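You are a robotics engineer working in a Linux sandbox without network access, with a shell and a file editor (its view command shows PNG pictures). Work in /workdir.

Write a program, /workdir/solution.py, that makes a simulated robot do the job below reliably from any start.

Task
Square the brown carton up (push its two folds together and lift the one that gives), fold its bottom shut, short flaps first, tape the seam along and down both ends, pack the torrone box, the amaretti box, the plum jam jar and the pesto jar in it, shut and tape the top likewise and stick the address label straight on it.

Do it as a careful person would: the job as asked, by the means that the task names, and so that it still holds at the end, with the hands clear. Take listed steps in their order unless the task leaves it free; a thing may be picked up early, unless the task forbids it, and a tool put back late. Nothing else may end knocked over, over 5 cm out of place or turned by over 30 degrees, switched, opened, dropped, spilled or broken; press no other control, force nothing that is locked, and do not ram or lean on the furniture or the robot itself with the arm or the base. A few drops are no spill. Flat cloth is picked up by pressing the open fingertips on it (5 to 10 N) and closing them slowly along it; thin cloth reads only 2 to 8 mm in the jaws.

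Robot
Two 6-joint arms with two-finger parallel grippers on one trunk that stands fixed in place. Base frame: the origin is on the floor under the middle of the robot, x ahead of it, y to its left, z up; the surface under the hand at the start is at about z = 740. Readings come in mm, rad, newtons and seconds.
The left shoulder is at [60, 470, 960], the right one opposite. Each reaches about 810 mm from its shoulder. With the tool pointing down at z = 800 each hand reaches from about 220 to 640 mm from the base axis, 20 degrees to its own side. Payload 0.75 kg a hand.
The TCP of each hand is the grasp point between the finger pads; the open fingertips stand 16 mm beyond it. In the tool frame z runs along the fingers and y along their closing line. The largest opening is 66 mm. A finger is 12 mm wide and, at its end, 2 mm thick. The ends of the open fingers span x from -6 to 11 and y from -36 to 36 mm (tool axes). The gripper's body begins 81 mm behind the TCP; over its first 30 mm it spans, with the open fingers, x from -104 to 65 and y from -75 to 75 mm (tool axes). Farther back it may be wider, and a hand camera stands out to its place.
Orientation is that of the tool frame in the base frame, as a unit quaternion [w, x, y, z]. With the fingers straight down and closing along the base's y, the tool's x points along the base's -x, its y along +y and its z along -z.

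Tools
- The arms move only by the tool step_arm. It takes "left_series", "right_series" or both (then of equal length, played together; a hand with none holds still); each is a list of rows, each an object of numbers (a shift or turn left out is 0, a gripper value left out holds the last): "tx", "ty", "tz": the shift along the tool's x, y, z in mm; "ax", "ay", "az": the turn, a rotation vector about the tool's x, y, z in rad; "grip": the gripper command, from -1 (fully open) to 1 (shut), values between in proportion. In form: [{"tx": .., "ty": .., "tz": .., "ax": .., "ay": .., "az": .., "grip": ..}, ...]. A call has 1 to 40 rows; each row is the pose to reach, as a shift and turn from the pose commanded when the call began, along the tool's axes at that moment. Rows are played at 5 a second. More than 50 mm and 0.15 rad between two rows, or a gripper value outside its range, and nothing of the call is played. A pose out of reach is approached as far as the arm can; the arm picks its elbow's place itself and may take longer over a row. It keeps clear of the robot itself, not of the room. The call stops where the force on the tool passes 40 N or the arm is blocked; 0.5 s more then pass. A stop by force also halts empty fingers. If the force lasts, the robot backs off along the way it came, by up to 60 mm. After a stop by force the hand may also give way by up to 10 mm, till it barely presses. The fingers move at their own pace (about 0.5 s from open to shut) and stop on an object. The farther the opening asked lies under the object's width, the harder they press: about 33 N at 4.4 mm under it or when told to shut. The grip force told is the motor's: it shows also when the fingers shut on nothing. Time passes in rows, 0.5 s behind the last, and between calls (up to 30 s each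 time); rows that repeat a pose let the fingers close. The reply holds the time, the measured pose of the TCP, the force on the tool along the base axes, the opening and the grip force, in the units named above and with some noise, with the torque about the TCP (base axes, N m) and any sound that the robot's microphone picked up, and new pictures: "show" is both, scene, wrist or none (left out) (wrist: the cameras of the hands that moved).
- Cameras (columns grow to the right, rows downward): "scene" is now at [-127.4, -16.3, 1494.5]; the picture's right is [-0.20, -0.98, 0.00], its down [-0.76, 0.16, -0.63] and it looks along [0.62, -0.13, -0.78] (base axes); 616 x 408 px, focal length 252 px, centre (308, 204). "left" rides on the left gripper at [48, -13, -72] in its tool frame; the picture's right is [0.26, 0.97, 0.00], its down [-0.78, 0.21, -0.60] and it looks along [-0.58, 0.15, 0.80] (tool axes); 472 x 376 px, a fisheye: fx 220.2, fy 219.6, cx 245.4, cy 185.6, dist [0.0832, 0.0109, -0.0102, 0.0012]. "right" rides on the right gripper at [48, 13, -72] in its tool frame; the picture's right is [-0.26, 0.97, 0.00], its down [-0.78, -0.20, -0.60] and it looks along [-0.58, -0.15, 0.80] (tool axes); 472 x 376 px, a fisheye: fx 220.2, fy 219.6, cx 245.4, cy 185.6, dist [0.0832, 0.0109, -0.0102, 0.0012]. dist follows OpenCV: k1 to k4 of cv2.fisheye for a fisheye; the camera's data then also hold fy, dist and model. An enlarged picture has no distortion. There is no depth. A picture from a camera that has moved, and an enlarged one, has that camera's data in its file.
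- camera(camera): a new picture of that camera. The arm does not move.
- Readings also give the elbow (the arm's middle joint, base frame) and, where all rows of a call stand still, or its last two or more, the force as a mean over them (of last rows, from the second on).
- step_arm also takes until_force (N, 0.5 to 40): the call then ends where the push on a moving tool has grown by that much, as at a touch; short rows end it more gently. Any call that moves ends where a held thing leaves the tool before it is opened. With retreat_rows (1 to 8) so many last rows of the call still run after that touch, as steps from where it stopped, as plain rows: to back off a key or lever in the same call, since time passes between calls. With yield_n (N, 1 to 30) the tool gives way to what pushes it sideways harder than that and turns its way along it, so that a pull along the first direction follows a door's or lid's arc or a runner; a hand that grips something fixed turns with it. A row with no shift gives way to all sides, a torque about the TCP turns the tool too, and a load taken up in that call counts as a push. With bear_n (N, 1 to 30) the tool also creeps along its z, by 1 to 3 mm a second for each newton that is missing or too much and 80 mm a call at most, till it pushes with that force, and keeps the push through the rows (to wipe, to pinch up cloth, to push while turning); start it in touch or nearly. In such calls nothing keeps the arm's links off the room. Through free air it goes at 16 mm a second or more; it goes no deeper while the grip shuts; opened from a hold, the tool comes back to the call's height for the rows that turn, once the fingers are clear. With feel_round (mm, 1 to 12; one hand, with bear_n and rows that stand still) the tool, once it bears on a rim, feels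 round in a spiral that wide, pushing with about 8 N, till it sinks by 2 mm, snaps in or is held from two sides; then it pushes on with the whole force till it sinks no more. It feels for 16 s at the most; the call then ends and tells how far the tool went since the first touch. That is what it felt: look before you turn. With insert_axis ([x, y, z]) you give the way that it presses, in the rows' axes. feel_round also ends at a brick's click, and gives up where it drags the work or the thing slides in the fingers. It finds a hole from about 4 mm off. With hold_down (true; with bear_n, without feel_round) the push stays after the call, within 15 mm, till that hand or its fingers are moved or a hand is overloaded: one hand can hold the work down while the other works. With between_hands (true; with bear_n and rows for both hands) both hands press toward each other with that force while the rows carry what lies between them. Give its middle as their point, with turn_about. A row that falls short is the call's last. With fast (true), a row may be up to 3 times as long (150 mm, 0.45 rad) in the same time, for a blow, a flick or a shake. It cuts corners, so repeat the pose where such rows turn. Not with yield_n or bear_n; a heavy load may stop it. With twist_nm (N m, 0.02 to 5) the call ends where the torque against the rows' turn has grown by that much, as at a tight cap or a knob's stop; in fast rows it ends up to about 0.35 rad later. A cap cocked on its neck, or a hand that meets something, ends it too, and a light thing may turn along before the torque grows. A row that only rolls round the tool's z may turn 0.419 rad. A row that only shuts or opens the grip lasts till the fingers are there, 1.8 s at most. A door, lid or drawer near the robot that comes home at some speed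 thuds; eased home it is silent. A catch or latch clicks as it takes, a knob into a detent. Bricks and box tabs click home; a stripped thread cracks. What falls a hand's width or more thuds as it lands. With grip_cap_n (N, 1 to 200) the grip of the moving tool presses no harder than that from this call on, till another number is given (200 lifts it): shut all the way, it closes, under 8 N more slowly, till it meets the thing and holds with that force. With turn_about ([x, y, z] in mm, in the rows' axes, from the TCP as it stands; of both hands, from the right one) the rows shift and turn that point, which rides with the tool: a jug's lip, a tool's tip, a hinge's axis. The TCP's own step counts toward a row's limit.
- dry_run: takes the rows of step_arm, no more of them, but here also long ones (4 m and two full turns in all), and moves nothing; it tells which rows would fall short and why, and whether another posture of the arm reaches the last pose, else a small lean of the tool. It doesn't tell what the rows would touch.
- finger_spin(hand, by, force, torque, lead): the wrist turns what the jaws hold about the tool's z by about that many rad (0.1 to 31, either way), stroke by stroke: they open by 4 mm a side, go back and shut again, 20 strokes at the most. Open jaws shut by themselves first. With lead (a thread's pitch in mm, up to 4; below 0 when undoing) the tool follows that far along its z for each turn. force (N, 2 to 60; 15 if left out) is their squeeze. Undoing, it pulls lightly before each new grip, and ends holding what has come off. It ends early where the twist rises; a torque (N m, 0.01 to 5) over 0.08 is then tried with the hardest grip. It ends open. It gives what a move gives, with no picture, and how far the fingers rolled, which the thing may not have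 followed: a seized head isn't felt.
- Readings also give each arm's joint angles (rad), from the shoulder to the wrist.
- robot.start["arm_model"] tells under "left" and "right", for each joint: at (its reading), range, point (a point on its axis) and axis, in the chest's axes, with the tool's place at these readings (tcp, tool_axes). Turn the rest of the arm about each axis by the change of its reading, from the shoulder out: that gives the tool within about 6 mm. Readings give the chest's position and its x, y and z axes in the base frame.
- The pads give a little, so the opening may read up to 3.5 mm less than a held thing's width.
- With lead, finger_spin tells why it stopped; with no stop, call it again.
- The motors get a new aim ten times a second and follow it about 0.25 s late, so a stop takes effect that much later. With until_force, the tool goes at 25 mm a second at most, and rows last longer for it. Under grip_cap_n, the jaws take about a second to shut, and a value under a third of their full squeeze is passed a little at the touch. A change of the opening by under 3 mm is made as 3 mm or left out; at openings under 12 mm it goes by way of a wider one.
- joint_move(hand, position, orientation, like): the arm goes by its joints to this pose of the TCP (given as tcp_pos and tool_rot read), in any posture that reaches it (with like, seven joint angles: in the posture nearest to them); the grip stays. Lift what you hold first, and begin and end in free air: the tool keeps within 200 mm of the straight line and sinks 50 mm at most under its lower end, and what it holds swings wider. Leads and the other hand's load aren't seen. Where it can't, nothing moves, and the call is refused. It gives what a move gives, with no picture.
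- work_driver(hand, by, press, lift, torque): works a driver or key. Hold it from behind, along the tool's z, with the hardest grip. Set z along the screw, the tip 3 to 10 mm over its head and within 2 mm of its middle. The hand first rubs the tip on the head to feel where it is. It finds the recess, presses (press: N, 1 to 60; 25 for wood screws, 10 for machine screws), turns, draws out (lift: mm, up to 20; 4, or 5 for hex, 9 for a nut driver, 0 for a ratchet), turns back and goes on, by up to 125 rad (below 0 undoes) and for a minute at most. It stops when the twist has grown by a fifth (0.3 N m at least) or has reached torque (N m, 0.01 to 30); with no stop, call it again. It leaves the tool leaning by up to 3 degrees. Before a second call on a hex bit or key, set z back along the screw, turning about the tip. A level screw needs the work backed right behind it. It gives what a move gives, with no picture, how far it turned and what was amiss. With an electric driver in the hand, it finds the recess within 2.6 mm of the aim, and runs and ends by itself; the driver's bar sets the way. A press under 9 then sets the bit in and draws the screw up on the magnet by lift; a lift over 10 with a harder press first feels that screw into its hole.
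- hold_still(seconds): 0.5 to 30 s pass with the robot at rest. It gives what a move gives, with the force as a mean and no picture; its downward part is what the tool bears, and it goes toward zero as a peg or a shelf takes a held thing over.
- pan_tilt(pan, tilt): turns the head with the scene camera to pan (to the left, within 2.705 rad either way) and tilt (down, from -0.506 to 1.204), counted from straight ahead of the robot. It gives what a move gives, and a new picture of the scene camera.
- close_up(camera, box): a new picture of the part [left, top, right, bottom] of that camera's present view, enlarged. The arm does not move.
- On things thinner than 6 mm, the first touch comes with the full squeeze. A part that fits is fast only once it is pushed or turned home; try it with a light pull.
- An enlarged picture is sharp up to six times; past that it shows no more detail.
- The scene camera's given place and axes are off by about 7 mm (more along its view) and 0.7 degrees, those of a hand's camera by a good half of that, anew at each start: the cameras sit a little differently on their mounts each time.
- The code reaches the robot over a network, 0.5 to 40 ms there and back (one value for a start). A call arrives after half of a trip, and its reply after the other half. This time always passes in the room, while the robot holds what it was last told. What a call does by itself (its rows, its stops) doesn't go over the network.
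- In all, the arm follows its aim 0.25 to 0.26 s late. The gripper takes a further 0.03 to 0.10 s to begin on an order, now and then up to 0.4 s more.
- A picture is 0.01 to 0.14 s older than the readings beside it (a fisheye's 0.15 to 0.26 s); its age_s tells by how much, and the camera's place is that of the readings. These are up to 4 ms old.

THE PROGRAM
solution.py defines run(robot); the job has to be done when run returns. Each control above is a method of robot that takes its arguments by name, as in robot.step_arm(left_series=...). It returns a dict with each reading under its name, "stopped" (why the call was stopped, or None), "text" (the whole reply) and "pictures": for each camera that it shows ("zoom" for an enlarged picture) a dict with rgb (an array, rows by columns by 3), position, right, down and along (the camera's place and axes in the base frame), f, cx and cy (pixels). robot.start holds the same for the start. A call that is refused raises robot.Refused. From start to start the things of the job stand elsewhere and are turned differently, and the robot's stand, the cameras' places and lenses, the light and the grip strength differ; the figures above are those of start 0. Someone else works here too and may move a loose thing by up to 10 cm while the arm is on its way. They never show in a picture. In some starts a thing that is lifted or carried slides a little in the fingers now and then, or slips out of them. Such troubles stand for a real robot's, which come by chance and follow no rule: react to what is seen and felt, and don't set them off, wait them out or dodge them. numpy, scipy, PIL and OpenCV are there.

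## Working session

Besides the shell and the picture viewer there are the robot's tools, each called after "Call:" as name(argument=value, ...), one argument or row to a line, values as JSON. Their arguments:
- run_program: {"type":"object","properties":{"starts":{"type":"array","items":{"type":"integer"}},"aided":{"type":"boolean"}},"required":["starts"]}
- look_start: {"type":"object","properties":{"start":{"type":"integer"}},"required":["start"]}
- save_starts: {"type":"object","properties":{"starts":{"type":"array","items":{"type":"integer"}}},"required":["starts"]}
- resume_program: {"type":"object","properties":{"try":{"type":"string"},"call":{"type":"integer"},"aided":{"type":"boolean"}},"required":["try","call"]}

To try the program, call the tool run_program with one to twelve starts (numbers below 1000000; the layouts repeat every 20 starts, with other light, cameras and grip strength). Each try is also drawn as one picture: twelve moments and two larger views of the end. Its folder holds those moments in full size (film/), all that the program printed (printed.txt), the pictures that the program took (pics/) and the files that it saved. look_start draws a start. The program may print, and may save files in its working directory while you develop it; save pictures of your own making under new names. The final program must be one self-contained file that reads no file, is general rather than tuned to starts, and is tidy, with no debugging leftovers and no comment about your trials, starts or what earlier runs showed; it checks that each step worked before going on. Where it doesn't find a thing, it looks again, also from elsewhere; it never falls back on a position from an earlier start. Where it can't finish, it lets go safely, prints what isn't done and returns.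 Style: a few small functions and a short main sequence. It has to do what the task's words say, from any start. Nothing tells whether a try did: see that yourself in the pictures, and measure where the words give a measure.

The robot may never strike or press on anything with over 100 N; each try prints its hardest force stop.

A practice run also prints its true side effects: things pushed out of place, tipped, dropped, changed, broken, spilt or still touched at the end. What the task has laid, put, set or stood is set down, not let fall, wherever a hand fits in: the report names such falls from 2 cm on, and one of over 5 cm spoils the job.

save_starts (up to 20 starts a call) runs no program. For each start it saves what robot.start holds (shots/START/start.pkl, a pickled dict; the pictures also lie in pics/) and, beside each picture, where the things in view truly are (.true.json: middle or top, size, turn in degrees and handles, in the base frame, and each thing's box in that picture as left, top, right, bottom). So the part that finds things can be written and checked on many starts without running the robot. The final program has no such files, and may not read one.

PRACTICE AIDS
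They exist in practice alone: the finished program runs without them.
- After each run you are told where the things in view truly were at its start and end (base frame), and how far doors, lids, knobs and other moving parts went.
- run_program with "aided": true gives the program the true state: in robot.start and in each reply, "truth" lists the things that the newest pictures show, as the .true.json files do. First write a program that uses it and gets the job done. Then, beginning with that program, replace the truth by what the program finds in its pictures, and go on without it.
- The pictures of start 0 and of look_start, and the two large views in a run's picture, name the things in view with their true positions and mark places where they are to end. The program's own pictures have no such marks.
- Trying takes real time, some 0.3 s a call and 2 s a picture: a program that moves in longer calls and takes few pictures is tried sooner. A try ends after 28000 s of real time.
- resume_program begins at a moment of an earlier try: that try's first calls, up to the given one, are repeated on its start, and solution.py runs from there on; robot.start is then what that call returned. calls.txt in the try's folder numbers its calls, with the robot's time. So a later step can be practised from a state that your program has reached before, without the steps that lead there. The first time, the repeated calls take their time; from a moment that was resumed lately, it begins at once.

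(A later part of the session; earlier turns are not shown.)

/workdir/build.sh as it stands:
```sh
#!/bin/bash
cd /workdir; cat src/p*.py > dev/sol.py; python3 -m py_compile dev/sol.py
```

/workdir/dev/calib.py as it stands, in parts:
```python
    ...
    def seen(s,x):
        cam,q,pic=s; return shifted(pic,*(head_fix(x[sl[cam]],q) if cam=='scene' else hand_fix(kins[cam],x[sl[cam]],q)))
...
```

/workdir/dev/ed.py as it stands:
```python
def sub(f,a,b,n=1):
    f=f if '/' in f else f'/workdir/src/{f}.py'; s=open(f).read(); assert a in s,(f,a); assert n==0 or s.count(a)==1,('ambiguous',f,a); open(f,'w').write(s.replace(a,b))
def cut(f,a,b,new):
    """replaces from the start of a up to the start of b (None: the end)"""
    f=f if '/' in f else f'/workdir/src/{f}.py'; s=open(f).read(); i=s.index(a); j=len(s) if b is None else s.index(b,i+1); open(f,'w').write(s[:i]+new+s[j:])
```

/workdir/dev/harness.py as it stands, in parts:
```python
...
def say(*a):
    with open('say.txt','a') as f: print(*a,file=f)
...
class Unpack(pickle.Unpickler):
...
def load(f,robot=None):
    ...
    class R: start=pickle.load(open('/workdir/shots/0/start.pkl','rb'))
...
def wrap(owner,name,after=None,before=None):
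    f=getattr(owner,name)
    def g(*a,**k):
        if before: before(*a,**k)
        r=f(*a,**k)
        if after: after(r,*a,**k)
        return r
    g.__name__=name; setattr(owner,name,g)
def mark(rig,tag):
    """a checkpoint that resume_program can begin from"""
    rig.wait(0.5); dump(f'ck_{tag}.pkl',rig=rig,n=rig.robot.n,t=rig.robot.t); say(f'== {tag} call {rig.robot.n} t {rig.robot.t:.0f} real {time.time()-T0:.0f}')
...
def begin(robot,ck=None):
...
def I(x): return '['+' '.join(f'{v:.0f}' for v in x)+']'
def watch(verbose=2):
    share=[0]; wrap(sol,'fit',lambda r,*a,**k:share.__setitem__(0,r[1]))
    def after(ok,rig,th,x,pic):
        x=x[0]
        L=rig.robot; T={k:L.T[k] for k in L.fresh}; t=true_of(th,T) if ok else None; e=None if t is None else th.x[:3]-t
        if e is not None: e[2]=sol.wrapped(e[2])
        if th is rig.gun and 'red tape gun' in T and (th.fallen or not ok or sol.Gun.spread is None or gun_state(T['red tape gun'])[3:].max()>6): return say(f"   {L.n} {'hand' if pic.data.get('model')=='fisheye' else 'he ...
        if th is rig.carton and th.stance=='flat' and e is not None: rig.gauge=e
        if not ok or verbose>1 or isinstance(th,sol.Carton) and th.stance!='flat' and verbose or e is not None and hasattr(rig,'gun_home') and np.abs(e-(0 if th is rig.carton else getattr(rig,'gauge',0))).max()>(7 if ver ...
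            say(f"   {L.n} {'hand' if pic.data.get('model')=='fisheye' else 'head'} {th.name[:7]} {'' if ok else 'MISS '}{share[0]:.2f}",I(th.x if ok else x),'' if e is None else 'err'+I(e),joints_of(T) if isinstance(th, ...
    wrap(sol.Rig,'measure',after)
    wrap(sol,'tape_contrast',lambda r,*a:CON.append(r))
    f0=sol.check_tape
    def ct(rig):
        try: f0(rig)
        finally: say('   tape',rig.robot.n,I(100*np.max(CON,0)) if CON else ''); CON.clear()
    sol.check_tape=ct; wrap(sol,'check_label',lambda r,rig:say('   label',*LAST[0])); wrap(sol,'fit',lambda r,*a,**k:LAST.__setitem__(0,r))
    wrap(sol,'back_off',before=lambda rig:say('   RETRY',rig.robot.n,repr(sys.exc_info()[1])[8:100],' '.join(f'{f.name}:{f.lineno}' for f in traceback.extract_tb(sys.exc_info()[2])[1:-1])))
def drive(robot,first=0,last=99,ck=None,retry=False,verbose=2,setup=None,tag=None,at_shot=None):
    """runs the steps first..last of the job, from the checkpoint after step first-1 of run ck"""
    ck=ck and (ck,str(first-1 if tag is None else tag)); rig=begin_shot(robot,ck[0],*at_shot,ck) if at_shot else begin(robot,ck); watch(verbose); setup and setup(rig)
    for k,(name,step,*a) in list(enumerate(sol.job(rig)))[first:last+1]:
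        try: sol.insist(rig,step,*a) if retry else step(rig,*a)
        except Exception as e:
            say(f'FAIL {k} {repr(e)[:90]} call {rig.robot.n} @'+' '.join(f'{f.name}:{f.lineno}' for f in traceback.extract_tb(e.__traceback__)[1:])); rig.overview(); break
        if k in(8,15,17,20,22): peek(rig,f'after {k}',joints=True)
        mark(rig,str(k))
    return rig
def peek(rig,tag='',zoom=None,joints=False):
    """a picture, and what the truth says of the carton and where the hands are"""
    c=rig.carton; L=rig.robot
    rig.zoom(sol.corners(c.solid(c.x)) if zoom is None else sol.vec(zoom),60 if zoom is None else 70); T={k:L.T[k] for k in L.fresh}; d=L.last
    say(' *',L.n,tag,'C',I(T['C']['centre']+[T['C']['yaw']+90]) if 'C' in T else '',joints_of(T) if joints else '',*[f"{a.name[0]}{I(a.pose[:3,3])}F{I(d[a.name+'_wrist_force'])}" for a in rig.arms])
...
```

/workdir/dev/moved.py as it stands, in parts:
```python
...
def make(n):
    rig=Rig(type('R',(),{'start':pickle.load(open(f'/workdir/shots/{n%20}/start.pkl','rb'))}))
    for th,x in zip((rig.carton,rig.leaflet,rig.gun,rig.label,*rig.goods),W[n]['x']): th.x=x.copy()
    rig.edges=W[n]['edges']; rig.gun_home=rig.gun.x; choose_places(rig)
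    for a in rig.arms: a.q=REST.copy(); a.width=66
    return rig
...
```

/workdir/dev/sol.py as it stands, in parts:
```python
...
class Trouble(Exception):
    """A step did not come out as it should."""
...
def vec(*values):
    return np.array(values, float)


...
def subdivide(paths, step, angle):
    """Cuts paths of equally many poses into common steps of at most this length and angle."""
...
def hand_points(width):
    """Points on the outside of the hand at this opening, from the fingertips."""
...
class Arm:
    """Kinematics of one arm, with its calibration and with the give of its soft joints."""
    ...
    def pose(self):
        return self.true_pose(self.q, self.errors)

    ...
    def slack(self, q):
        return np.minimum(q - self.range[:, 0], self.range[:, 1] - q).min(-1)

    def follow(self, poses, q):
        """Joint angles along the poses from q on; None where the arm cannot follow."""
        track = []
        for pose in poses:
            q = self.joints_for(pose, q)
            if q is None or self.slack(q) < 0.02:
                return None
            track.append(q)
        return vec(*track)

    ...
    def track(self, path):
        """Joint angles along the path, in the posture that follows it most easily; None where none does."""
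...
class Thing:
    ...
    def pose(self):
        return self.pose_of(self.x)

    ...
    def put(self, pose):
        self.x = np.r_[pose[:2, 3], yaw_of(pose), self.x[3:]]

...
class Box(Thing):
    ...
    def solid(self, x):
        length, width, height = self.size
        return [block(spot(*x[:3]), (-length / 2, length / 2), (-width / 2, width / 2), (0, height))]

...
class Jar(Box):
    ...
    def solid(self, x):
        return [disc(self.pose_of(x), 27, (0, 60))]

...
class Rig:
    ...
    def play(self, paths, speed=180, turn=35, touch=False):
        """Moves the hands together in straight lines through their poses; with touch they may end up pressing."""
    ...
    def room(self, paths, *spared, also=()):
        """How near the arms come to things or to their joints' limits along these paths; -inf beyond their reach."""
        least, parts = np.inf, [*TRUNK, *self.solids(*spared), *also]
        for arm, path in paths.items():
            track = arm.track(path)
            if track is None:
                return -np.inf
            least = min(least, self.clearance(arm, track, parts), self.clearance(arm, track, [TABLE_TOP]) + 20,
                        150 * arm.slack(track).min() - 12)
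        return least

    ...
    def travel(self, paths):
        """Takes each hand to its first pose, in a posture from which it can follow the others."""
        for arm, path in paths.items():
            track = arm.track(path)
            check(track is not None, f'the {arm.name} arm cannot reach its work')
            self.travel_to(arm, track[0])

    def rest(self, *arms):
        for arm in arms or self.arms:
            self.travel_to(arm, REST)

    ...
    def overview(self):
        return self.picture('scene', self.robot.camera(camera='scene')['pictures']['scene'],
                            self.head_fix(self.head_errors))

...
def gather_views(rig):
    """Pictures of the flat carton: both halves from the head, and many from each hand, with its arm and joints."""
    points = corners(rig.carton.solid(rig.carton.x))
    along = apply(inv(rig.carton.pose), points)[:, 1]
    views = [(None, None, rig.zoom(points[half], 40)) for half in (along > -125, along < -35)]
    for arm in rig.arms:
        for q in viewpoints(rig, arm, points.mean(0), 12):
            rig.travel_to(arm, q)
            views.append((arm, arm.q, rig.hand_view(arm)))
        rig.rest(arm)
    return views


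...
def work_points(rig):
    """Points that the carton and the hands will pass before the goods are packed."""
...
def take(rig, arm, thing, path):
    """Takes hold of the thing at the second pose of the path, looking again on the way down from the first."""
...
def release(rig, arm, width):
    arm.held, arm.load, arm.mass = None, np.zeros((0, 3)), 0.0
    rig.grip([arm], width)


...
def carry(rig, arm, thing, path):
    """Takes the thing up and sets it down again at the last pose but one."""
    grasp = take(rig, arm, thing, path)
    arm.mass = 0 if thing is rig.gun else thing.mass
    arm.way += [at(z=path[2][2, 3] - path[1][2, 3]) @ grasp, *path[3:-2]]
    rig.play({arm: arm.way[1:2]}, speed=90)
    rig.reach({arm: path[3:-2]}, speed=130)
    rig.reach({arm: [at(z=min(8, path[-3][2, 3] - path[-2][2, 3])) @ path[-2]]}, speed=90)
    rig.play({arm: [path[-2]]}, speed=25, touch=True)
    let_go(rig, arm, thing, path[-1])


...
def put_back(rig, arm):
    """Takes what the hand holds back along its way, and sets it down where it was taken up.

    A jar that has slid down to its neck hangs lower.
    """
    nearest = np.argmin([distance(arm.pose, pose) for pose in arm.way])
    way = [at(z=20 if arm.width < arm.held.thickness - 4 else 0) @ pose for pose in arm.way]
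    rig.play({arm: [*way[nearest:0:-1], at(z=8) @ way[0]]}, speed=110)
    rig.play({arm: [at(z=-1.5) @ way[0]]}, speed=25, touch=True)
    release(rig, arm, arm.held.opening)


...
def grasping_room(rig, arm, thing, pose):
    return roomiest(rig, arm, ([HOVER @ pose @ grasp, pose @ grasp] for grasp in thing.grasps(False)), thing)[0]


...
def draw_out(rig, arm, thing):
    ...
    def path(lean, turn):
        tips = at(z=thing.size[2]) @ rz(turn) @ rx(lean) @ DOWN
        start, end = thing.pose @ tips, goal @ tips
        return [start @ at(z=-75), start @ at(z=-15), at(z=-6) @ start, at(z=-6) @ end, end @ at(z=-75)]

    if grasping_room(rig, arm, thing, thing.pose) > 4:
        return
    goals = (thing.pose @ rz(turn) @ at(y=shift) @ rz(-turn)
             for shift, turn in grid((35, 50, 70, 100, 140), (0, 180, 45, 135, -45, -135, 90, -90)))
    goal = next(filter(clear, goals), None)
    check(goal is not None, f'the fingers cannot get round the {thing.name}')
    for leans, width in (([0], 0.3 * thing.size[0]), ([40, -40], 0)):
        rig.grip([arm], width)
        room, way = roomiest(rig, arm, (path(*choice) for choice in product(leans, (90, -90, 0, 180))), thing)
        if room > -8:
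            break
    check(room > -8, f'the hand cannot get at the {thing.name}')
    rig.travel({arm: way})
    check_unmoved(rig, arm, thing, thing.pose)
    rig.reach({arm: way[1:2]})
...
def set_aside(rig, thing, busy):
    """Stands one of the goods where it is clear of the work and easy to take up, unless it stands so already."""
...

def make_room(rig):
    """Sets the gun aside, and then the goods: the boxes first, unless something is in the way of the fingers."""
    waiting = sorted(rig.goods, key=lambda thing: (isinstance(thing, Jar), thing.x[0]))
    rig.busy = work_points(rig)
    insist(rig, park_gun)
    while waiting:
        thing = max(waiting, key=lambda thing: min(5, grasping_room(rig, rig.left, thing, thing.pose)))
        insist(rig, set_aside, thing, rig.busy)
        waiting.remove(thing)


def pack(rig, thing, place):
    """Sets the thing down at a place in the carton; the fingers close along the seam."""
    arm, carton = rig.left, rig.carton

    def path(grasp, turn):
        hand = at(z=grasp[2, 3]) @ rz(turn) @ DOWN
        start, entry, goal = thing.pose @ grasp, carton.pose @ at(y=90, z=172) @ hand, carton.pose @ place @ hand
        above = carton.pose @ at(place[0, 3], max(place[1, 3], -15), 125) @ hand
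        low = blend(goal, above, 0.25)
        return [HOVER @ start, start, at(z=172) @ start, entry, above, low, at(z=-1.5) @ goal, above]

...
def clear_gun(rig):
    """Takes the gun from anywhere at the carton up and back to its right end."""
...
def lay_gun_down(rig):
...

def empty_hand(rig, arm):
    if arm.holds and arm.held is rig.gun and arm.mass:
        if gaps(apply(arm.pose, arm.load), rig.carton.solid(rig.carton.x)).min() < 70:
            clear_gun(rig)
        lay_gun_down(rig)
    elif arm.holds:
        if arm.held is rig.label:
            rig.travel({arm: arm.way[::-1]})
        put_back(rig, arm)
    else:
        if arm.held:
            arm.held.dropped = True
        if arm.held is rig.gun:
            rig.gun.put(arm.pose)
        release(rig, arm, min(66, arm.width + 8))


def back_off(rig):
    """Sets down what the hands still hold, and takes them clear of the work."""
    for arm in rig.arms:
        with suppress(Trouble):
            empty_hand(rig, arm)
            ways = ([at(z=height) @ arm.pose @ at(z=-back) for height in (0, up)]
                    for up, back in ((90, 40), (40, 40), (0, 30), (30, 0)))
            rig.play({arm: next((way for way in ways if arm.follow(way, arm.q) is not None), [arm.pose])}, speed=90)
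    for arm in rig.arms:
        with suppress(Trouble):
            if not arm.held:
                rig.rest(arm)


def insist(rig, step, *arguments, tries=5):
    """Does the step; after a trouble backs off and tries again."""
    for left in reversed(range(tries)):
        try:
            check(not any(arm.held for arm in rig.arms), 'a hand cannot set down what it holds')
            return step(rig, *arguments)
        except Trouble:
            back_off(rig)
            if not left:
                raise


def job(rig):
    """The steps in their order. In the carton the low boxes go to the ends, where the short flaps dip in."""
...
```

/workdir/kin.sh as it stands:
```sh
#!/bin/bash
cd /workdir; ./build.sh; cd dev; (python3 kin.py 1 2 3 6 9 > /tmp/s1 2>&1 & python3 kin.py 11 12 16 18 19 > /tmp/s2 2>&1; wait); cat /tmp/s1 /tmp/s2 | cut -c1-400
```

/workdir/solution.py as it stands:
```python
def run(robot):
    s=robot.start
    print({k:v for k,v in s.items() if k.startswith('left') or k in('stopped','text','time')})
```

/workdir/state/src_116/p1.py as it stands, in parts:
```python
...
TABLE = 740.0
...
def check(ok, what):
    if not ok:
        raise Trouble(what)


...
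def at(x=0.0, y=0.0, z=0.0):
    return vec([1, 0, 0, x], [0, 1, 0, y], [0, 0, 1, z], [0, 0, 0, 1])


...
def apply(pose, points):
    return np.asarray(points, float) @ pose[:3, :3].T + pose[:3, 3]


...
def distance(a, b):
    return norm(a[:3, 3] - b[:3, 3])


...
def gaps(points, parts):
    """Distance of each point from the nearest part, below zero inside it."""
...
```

```bash
cd /workdir; cat dev/ed.py | head -20; cd dev; python3 - <<'E'
from ed import *
import inspect
print(inspect.signature(sub))
E
cat moved.py | cut -c1-220; cat heights.py | cut -c1-220
```

```text
def sub(f,a,b,n=1):
    f=f if '/' in f else f'/workdir/src/{f}.py'; s=open(f).read(); assert a in s,(f,a); assert n==0 or s.count(a)==1,('ambiguous',f,a); open(f,'w').write(s.replace(a,b))
def cut(f,a,b,new):
    """replaces from the start of a up to the start of b (None: the end)"""
    f=f if '/' in f else f'/workdir/src/{f}.py'; s=open(f).read(); i=s.index(a); j=len(s) if b is None else s.index(b,i+1); open(f,'w').write(s[:i]+new+s[j:])
(f, a, b, n=1)
"""moved.py PART N : plans make_room / pack after one thing has been moved by up to 10 cm; planning only"""
from world import *
import copy
W=pickle.load(open('/workdir/state/worlds20.pkl','rb'))
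def make(n):
    rig=Rig(type('R',(),{'start':pickle.load(open(f'/workdir/shots/{n%20}/start.pkl','rb'))}))
    for th,x in zip((rig.carton,rig.leaflet,rig.gun,rig.label,*rig.goods),W[n]['x']): th.x=x.copy()
    rig.edges=W[n]['edges']; rig.gun_home=rig.gun.x; choose_places(rig)
    for a in rig.arms: a.q=REST.copy(); a.width=66
    return rig
for name in ('grip','travel','reach','play','rest','push'): setattr(Rig,name,lambda *a,**k:None)
Rig.find=lambda *a:0
Rig.grip=lambda rig,arms,w,f=0:[setattr(a,'width',w) for a in arms]
ACT=[]
sol.carry=lambda rig,arm,th,path:setattr(arm,'width',min(66,th.thickness+10)); sol.check_unmoved=lambda *a:ACT.append('d'); sol.confirm=lambda *a:0; sol.back_off=lambda rig:0
sol.insist=lambda rig,step,*a,**k:step(rig,*a)
def shove(rig,th,rng):
    for _ in range(30):
        a=rng.uniform(0,2*np.pi); x=th.x.copy(); x[:2]+=rng.uniform(50,100)*vec(np.cos(a),np.sin(a)); P=surface_points(th.solid(x),15); near,right,left=rig.edges
        others=[p for t in rig.things() if t is not th for p in (t.solid(t.x)[:1] if t is rig.label else t.solid(t.x))]
        if gaps(P,others).min()>4 and P[:,0].min()>near-10 and right<P[:,1].min() and P[:,1].max()<left: th.x=x; return True
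def opened(rig):
    c=rig.carton; c.stance='upright'; c.x=np.r_[rig.packing_place[:2,3],0,88,-62,-65,-62,-65]
if __name__=='__main__':
    part,N=int(sys.argv[1]),int(sys.argv[2]); rng=np.random.default_rng(part+10*int(os.environ.get('SEED',0))); tot=bad=0
    for n in sorted(W,key=lambda n:n%20)[part::2]:
        for i in range(N):
            rig=make(n); th=(rig.gun,*rig.goods)[i%5]
            if not shove(rig,th,rng): continue
            x0=th.x.copy(); tot+=1
            try: make_room(rig)
            except Trouble as e: bad+=1; print(n%20,th.name,I(x0),'room:',e,flush=True); continue
            if th is rig.gun:
                if not shove(rig,th,rng): continue
                x0=th.x.copy(); tot+=1
                try: park_gun(rig)
                except Trouble as e: bad+=1; print(n%20,th.name,I(x0),'park:',e,flush=True)
                continue
            opened(rig)
            for _,step,*a in job(rig):
                if step is not pack: continue
                if a[0] is th:
                    if not shove(rig,th,rng): break
                    x0=th.x.copy(); tot+=1
                    try: pack(rig,*a)
                    except Trouble as e: bad+=1; print(n%20,th.name,I(x0),'pack:',e,flush=True)
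                    break
                a[0].x=None
    print('bad',bad,'of',tot)
from moved import *
from collections import Counter
C=Counter()
def carry(rig,arm,th,path):
    r=rig.room({arm:path},th); arm.width=min(66,th.thickness+10); h=round(path[2][2,3]-path[1][2,3]); out.append(f'{th.name[:3]}{h}:{len(path)}({r:.0f})'); C[(type(th).__name__,h)]+=1
sol.carry=carry
for n in sorted(W,key=lambda n:n%20)[int(sys.argv[1])::2]:
    rig=make(n); out=[]; t=time.process_time(); make_room(rig); print(n%20,*out,f'{time.process_time()-t:.0f}s',flush=True)
print(sorted(C.items()))
```

```bash
cd /workdir; grep -c "cannot set down" runs/*/say.txt runs/*/printed.txt 2>/dev/null | grep -v ":0"; grep -n "def distance" -A2 src/p1.py; cd dev; python3 heights.py 0 > /tmp/h0_old & python3 heights.py 1 > /tmp/h1_old; wait; python3 - <<'E'
from ed import *
sub('p2','''    def follow(self, poses, q):''','''    def freedom(self, track):
        """How far the joints keep from their limits, and the wrist from standing straight, where it locks."""
        return min(self.slack(track).min(), np.abs(track[:, 4]).min() - 0.1)

    def follow(self, poses, q):''')
sub('p5','150 * arm.slack(track).min() - 12)','150 * arm.freedom(track) - 12)')
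sub('p8','''@ grasp, *path[3:-2]]
    rig.play''','''@ grasp, *path[3:-1]]
    rig.play''')
sub('p8','''    nearest = np.argmin([distance(arm.pose, pose) for pose in arm.way])
    way = [at(z=20''','''    leg = np.argmin([distance(start, arm.pose) + distance(arm.pose, end) - distance(start, end)
                     for start, end in pairwise([*arm.way, arm.way[-1]])])
    way = [at(z=20''')
sub('p8','*way[nearest:0:-1]','*way[leg:0:-1]')
cut('p9','def empty_hand','def back_off','''def take_back(rig, arm):
    if arm.held is rig.gun and arm.mass:
        if gaps(apply(arm.pose, arm.load), rig.carton.solid(rig.carton.x)).min() < 70:
            clear_gun(rig)
        lay_gun_down(rig)
    else:
        if arm.held is rig.label:
            rig.travel({arm: arm.way[::-1]})
        put_back(rig, arm)


def lower_load(rig, arm):
    lowest = apply(arm.pose, np.r_[arm.load, hand_points(round(arm.width))])[:, 2].min()
    rig.play({arm: [at(z=TABLE - lowest) @ arm.pose]}, speed=40, touch=True)


def empty_hand(rig, arm):
    """Sets what the hand holds down where it came from, or failing that straight below, and lets go."""
    for set_down in (take_back, take_back, take_back, lower_load):
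        with suppress(Trouble):
            if arm.holds:
                set_down(rig, arm)
    if arm.held:
        arm.held.dropped = True
    if arm.held is rig.gun:
        rig.gun.put(arm.pose)
    release(rig, arm, min(66, arm.width + 8))


''')
sub('p9','''            if not arm.held:
                rig.rest(arm)''','''            rig.rest(arm)''')
sub('p9','''            check(not any(arm.held for arm in rig.arms), 'a hand cannot set down what it holds')
''','')
E
cd ..; ./build.sh; cd dev; python3 heights.py 0 > /tmp/h0 & python3 heights.py 1 > /tmp/h1; wait; for i in 0 1; do diff <(sed 's/ [0-9]*s$//' /tmp/h${i}_old) <(sed 's/ [0-9]*s$//' /tmp/h$i); done
```

```text
runs/095_start11/say.txt:6
runs/117_start303/printed.txt:1
89:def distance(a, b):
90-    return norm(a[:3, 3] - b[:3, 3])
91-
1c1
< 0 tap12:6(41) tor14:7(21) ama14:6(17) pes14:6(38) plu14:6(31)
---
> 0 tap12:6(41) tor14:7(21) ama14:7(11) pes14:6(38) plu14:6(31)
7c7
< 12 tap2:6(42) tor50:6(15) ama14:6(4) plu14:6(20) pes14:6(20)
---
> 12 tap2:6(42) tor50:6(15) ama14:6(4) plu14:6(20) pes14:6(36)
10c10
< 18 tap12:6(34) tor14:7(23) pes14:6(38) plu95:6(18) ama14:7(26)
---
> 18 tap12:6(34) tor14:7(18) pes14:6(38) plu95:6(18) ama14:7(15)
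8c8
< 15 tap12:6(41) ama14:7(17) tor14:7(9) plu14:6(24) pes14:6(27)
---
> 15 tap12:6(41) ama14:7(17) tor14:7(9) plu14:6(24) pes14:6(36)
```

```bash
cd /workdir/dev; cat > t303.py <<'E'
from moved import *
from harness import load
def carry(rig,arm,th,path):
    r=rig.room({arm:path},th); tr=arm.track(path); arm.width=min(66,th.thickness+10); h=round(path[2][2,3]-path[1][2,3])
    print(f'  {th.name[:3]} h{h}:{len(path)} room {r:.0f} bend {np.abs(tr[:,4]).min():.2f} step {np.abs(np.diff(tr,axis=0)).max():.2f} lean {np.degrees(np.arccos(-path[1][2,2])):.0f}',I(path[-2][:2,3]))
sol.carry=carry
for run in sys.argv[1:]:
    rig=load(f'/workdir/runs/{run}/ck_1.pkl')['rig']; print(run); make_room(rig)
E
python3 t303.py 118_start303 115_start277 115_start283; (timeout 500 python3 moved.py 0 5 > /tmp/m0 & timeout 500 python3 moved.py 1 5 > /tmp/m1; wait); cat /tmp/m0 /tmp/m1
```

```text
118_start303
  tap h12:6 room 41 bend 0.66 step 0.16 lean 0 [452 -645]
  tor h78:6 room 35 bend 1.02 step 0.16 lean 0 [580 400]
  plu h14:7 room 16 bend 0.72 step 0.22 lean 0 [580 310]
  pes h14:6 room 29 bend 0.91 step 0.10 lean 0 [490 310]
  ama h14:7 room 18 bend 0.66 step 0.20 lean 0 [400 385]
115_start277
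  tap h2:6 room 42 bend 0.54 step 0.14 lean 0 [392 -665]
  tor h78:6 room 12 bend 0.95 step 0.11 lean 0 [580 400]
  plu h14:7 room 16 bend 0.54 step 0.22 lean 0 [580 310]
  pes h14:6 room 29 bend 0.69 step 0.11 lean 0 [490 310]
  ama h14:6 room 18 bend 0.62 step 0.17 lean 0 [400 385]
115_start283
  tap h12:6 room 41 bend 0.67 step 0.16 lean 0 [452 -645]
  tor h78:6 room 35 bend 1.01 step 0.16 lean 0 [580 400]
  plu h14:7 room 16 bend 0.72 step 0.22 lean 0 [580 310]
  pes h14:6 room 29 bend 0.90 step 0.10 lean 0 [490 310]
  ama h14:7 room 18 bend 0.65 step 0.20 lean 0 [400 385]
9 torrone box [411 210 80] room: the fingers cannot get round the amaretti box
13 amaretti box [486 4 -50] room: the hand cannot get at the amaretti box
```

```bash
cd /workdir; ./kin.sh | cut -c1-260
```

```text
1 sim 1043s 479 calls cpu 38s [2 r:tape g=-0@1730 l:label=4@1752 l:torron=-1@1730 l:plum j=-0@1730 l:pesto =-0@1730] [21 l:bend=8@2302]
2 sim 1075s 498 calls cpu 41s [2 r:tape g=-5@1738 l:trunk=5@1729 l:label=7@1753 l:torron=-1@1730 l:amaret=-6@1853 l:plum j=-0@1730 l:pesto =-0@1730] [8 l:label=4@1570] [10 l:trunk=5@1624] [20 l:label=4@1570]
3 sim 1068s 496 calls cpu 33s [2 r:tape g=-0@1730 l:torron=-1@1730 l:amaret=-6@1853 l:plum j=-0@1730 l:pesto =-0@1730] [10 l:trunk=5@1624]
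6 sim 1063s 493 calls cpu 46s [2 r:tape g=-0@1730 l:torron=-1@1730 l:amaret=-1@1730 l:plum j=-0@1730 l:pesto =-0@1730] [10 l:trunk=5@1624]
9 sim 1065s 493 calls cpu 44s [2 r:tape g=-0@1730 l:torron=-1@1730 l:amaret=-6@1853 l:plum j=-0@1730 l:pesto =-0@1730] [10 l:trunk=5@1624]
11 sim 1073s 495 calls cpu 41s [2 r:tape g=-0@1730 l:trunk=8@1729 l:torron=-1@1730 l:amaret=-1@1730 l:plum j=-0@1730 l:pesto =-0@1730] [8 l:label=4@1570] [9 l:label=4@1337] [10 l:trunk=5@1624] [20 l:label=-1@2233] [21 l:trunk=0@2265]
12 sim 1056s 488 calls cpu 33s [2 r:tape g=-0@1730 l:label=3@1729 l:torron=-1@1730 l:amaret=-1@1730 l:plum j=-0@1730 l:pesto =-0@1730]
16 sim 1055s 489 calls cpu 37s [2 r:tape g=-0@1730 l:trunk=8@1729 l:torron=-1@1730 l:amaret=-1@1730 l:plum j=-0@1730 l:pesto =-0@1730] [10 l:trunk=5@1624]
18 sim 1075s 496 calls cpu 49s [2 r:tape g=-0@1730 l:label=1@1853 l:torron=-1@1730 l:amaret=-6@1853 l:plum j=-0@1730 l:pesto =-0@1730]
19 sim 1065s 494 calls cpu 48s [2 r:tape g=-0@1730 l:label=-3@1729 l:torron=-1@1730 l:amaret=-6@1853 l:plum j=-0@1730 l:pesto =-0@1730] [3 l:label=4@1362] [8 l:label=4@1570] [9 l:label=4@1573] [10 l:trunk=5@1624] [20 l:label=4@2237]
```

```bash
cd /workdir/dev; cat > t303b.py <<'E'
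from moved import *
from harness import load
def carry(rig,arm,th,path):
    r=rig.room({arm:path},th); tr=arm.track(path); arm.width=min(66,th.thickness+10); h=round(path[2][2,3]-path[1][2,3])
    print(f'  {th.name[:3]} h{h}:{len(path)} room {r:.0f} bend {np.abs(tr[:,4]).min():.2f} step {np.abs(np.diff(tr,axis=0)).max():.2f} lean {np.degrees(np.arccos(-path[1][2,2])):.0f}',I(path[1][:2,3]),I(path[-2][:2,3]))
sol.carry=carry
from sol import Arm
new=Arm.freedom
for old in (1,0):
    Arm.freedom=(lambda s,t:s.slack(t).min()) if old else new
    print('old' if old else 'new')
    for f in ('118_start303/shots/0227.pkl','115_start277/shots/0228.pkl'):
        if not glob.glob('/workdir/runs/'+f): print(sorted(glob.glob('/workdir/runs/'+f[:-7]+'*'))[-70:][:0],[g[-8:-4] for g in sorted(glob.glob('/workdir/runs/'+f[:-6]+'*'))]); continue
        rig=load('/workdir/runs/'+f)['rig']; th=rig.goods[1]; print(f,I(th.x)); rig.left.width=33
        d=sol.draw_out; sol.draw_out=lambda *a:0; set_aside(rig,th,rig.busy); sol.draw_out=d
    for n,k,x in ((9,0,(411,210,80)),(13,1,(486,4,-50))):
        rig=make(next(w for w in W if w%20==n)); rig.goods[k].x=vec(*x); print(n)
        try: make_room(rig)
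        except Trouble as e: print('  ',e)
E
python3 t303b.py
```

```text
old
118_start303/shots/0227.pkl [425 47 -76]
  ama h14:7 room 16 bend 0.03 step 1.01 lean 25 [425 47] [400 385]
[] ['0202', '0203', '0208', '0214', '0216', '0223', '0224', '0225', '0229', '0232', '0246', '0249', '0253', '0261', '0263', '0265', '0270', '0287', '0292']
9
  tap h2:6 room 42 bend 0.68 step 0.12 lean 0 [415 -525] [422 -585]
  pes h14:6 room 20 bend 0.57 step 0.20 lean 0 [275 255] [580 445]
  plu h14:7 room 24 bend 0.67 step 0.10 lean 0 [278 99] [490 445]
   the fingers cannot get round the amaretti box
13
  tap h12:6 room 41 bend 0.64 step 0.12 lean 0 [388 -549] [422 -625]
  tor h14:6 room 35 bend 0.86 step 0.12 lean 0 [408 185] [580 445]
  pes h14:6 room 19 bend 0.75 step 0.16 lean 0 [265 127] [580 355]
  plu h14:6 room 38 bend 0.77 step 0.12 lean 0 [274 36] [460 385]
  ama h14:6 room 18 bend 0.51 step 0.26 lean 0 [441 58] [340 430]
new
118_start303/shots/0227.pkl [425 47 -76]
  ama h14:7 room 14 bend 0.66 step 0.23 lean 0 [425 47] [400 385]
[] ['0202', '0203', '0208', '0214', '0216', '0223', '0224', '0225', '0229', '0232', '0246', '0249', '0253', '0261', '0263', '0265', '0270', '0287', '0292']
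9
  tap h2:6 room 42 bend 0.68 step 0.12 lean 0 [415 -525] [422 -585]
  pes h14:6 room 20 bend 0.57 step 0.20 lean 0 [275 255] [580 445]
  plu h14:7 room 24 bend 0.67 step 0.10 lean 0 [278 99] [490 445]
   the fingers cannot get round the amaretti box
13
  tap h12:6 room 41 bend 0.64 step 0.12 lean 0 [388 -549] [422 -625]
  tor h14:6 room 35 bend 0.86 step 0.12 lean 0 [408 185] [580 445]
  pes h14:6 room 19 bend 0.75 step 0.16 lean 0 [265 127] [580 355]
  plu h14:6 room 38 bend 0.77 step 0.12 lean 0 [274 36] [460 385]
   the hand cannot get at the amaretti box
```

```bash
cd /workdir/dev; cat > t303c.py <<'E'
from moved import *
from sol import Arm
Arm.freedom=lambda s,t:s.slack(t).min()
rig=make(next(w for w in W if w%20==13)); rig.goods[1].x=vec(486,4,-50)
r0=sol.roomiest
def roomiest(rig,arm,paths,*sp):
    paths=list(paths) if sys._getframe(1).f_code.co_name=='draw_out' else paths
    if isinstance(paths,list):
        for p in paths:
            t=arm.track(p)
            if t is not None: print(f'room {rig.room({arm:p},*sp):.0f} bend',t[:,4].round(2).tolist(),f'step {np.abs(np.diff(t,axis=0)).max():.2f}')
    return r0(rig,arm,paths,*sp)
sol.roomiest=roomiest
make_room(rig)
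E
python3 t303c.py
```

```text
room 4 bend [0.21, 0.2, 0.21, 0.2, 0.1, 0.04, 0.05, 0.08] step 1.02
room 21 bend [0.21, 0.21, 0.21, 0.2, 0.11, 0.05, 0.06, 0.08] step 0.96
```

```bash
cd /workdir/dev; python3 - <<'E'
from ed import *
sub('p8','([40, -40], 0))','([40, -40, 52, -52], 0))')
cut('p8','def make_room','def pack','''def set_one_aside(rig, waiting):
    """Sets aside the first of the goods that the fingers can get round, and failing that another."""
    *likelier, last = sorted(waiting, key=lambda thing: -min(5, grasping_room(rig, rig.left, thing, thing.pose)))
    for thing in likelier:
        with suppress(Trouble):
            insist(rig, set_aside, thing, rig.busy)
            return thing
    insist(rig, set_aside, last, rig.busy)
    return last


def make_room(rig):
    """Sets the gun aside, and then the goods, the boxes first."""
    waiting = sorted(rig.goods, key=lambda thing: (isinstance(thing, Jar), thing.x[0]))
    rig.busy = work_points(rig)
    insist(rig, park_gun)
    while waiting:
        waiting.remove(set_one_aside(rig, waiting))


''')
E
cd ..; ./build.sh; cd dev; sed -i 's/for old in (1,0)/for old in (0,)/' t303b.py; python3 t303b.py | cut -c1-120; sed -n 1,40p stress.py | cut -c1-220
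```

```text
new
118_start303/shots/0227.pkl [425 47 -76]
  ama h14:7 room 14 bend 0.66 step 0.23 lean 0 [425 47] [400 385]
[] ['0202', '0203', '0208', '0214', '0216', '0223', '0224', '0225', '0229', '0232', '0246', '0249', '0253', '0261', '026
9
  tap h2:6 room 42 bend 0.68 step 0.12 lean 0 [415 -525] [422 -585]
  pes h14:6 room 20 bend 0.57 step 0.20 lean 0 [275 255] [580 445]
  plu h14:7 room 24 bend 0.67 step 0.10 lean 0 [278 99] [490 445]
  tor h14:6 room 21 bend 0.62 step 0.12 lean 0 [377 216] [400 460]
  ama h14:7 room 7 bend 0.45 step 0.25 lean 0 [469 150] [310 460]
13
  tap h12:6 room 41 bend 0.64 step 0.12 lean 0 [388 -549] [422 -625]
  tor h14:6 room 35 bend 0.86 step 0.12 lean 0 [408 185] [580 445]
  pes h14:6 room 19 bend 0.75 step 0.16 lean 0 [265 127] [580 355]
  plu h14:6 room 38 bend 0.77 step 0.12 lean 0 [274 36] [460 385]
  ama h14:6 room 18 bend 0.51 step 0.26 lean 0 [441 58] [340 430]
"""the whole job, with the goods and the gun let fall on purpose"""
import sys; sys.path.insert(0,'/workdir/dev')
from harness import *
from sol import *
import drops
def drop_good(rig,thing,place,rng):
    arm=rig.left; f=sol.carry
    def carry(rig,arm,th,path):
        if len(path)!=8: return f(rig,arm,th,path)
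        grasp=take(rig,arm,th,path); h=rng.uniform(50,140); end=at(z=h)@grasp; tilt=end@turned(*rng.uniform(-14,14,2),0)
        rig.play({arm:[end]+([tilt] if arm.track([end,tilt]) is not None else [])},speed=90); say(f'  drop {th.name} from {h:.0f} at',I(th.x),'call',rig.robot.n); rig.grip([arm],66); rig.wait(1); rig.grip([arm],0); raise
    sol.carry=carry
    try: sol.insist(rig,pack,thing,place)
    except Dropped: sol.back_off(rig)
    finally: sol.carry=f
def low_slip(rig,thing,place,rng):
    f=sol.carry
    def carry(rig,arm,th,path):
        if len(path)!=8: return f(rig,arm,th,path)
        sol.carry=f; grasp=take(rig,arm,th,path); arm.mass=th.mass; arm.way+=[at(z=172)@grasp,*path[3:-2]]
        rig.play({arm:arm.way[1:2]},speed=90); rig.play({arm:path[3:-2]},speed=130); say(f'  low slip {th.name} call',rig.robot.n)
        rig.grip([arm],66); rig.wait(.6); arm.width=20; arm.squeeze=0; raise Trouble('slipped')
    sol.carry=carry
    try: sol.insist(rig,pack,thing,place,tries=3)
    finally: sol.carry=f
class Dropped(Exception): pass
def run(robot):
    rig=begin(robot); watch(0); rng=None
    for k,(name,step,*a) in enumerate(sol.job(rig)):
        try:
            if k==2: rng=np.random.default_rng(int(abs(rig.carton.x[0])*1000))
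            if step is pack:
                for i in range(2 if isinstance(a[0],Jar) else 0): drop_good(rig,*a,rng); mark(rig,f'{k}d{i}')
            if k==8:
                for i in range(2):
                    sol.insist(rig,park_gun); sol.insist(rig,shift_carton,rig.taping_place)
                    try: drops.drop(rig,rng)
                    except Trouble: sol.back_off(rig)
                    mark(rig,f'{k}d{i}')
            if k==18: rig.rest(); peek(rig,'packed'); break
```

```bash
cd /workdir; cat > dev/interrupt.py <<'E'
"""the job up to the packing, with the first carry of each thing broken off on its way"""
import sys; sys.path.insert(0,'/workdir/dev')
from harness import *
from sol import *
def run(robot):
    rig=begin(robot); watch(0); f=sol.carry; tb=sol.take_back; seen=set(); R=[]
    def fail(rig,arm): raise Trouble('no way back')
    def carry(rig,arm,th,path):
        key=(th.name,rig.carton.stance); sol.take_back=tb
        if key in seen: return f(rig,arm,th,path)
        seen.add(key); rng=R[0]
        grasp=take(rig,arm,th,path); arm.mass=0 if th is rig.gun else th.mass; h=path[2][2,3]-path[1][2,3]
        arm.way+=[at(z=h)@grasp,*path[3:-1]]
        poses=subdivide([arm.way],20,6)[0]; k=min(len(poses),int(rng.uniform(.2,1.25)*len(poses))+1); low=h<20 and rng.random()<.4
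        rig.play({arm:list(poses[1:k])},speed=110,touch=k==len(poses))
        say(f'  break {th.name} h{h:.0f} {k}/{len(poses)}','LOWER' if low else 'back','from',I(th.x),'at',I(arm.pose[:3,3]),'call',rig.robot.n)
        if low: sol.take_back=fail
        raise Trouble('injected')
    sol.carry=carry
    wrap(sol,'empty_hand',lambda r,rig,arm:say('    empty',arm.name,I(arm.pose[:3,3]),rig.robot.n) if arm.width>30 and abs(arm.pose[2,3])<800 else 0)
    for k,(name,step,*a) in enumerate(sol.job(rig)):
        try:
            if k==2: R.append(np.random.default_rng(int(abs(rig.carton.x[0])*1000)))
            if k==18: rig.rest(); peek(rig,'packed'); break
            sol.insist(rig,step,*a); sol.take_back=tb
        except Exception as e:
            say(f'FAIL {k} {repr(e)[:90]} call {rig.robot.n} @'+' '.join(f'{f.name}:{f.lineno}' for f in traceback.extract_tb(e.__traceback__)[1:])); rig.overview(); break
        mark(rig,str(k))
E
printf "import sys; sys.path.insert(0,'/workdir/dev')\nfrom interrupt import run\n" > solution.py
```

```text
(no output)
```

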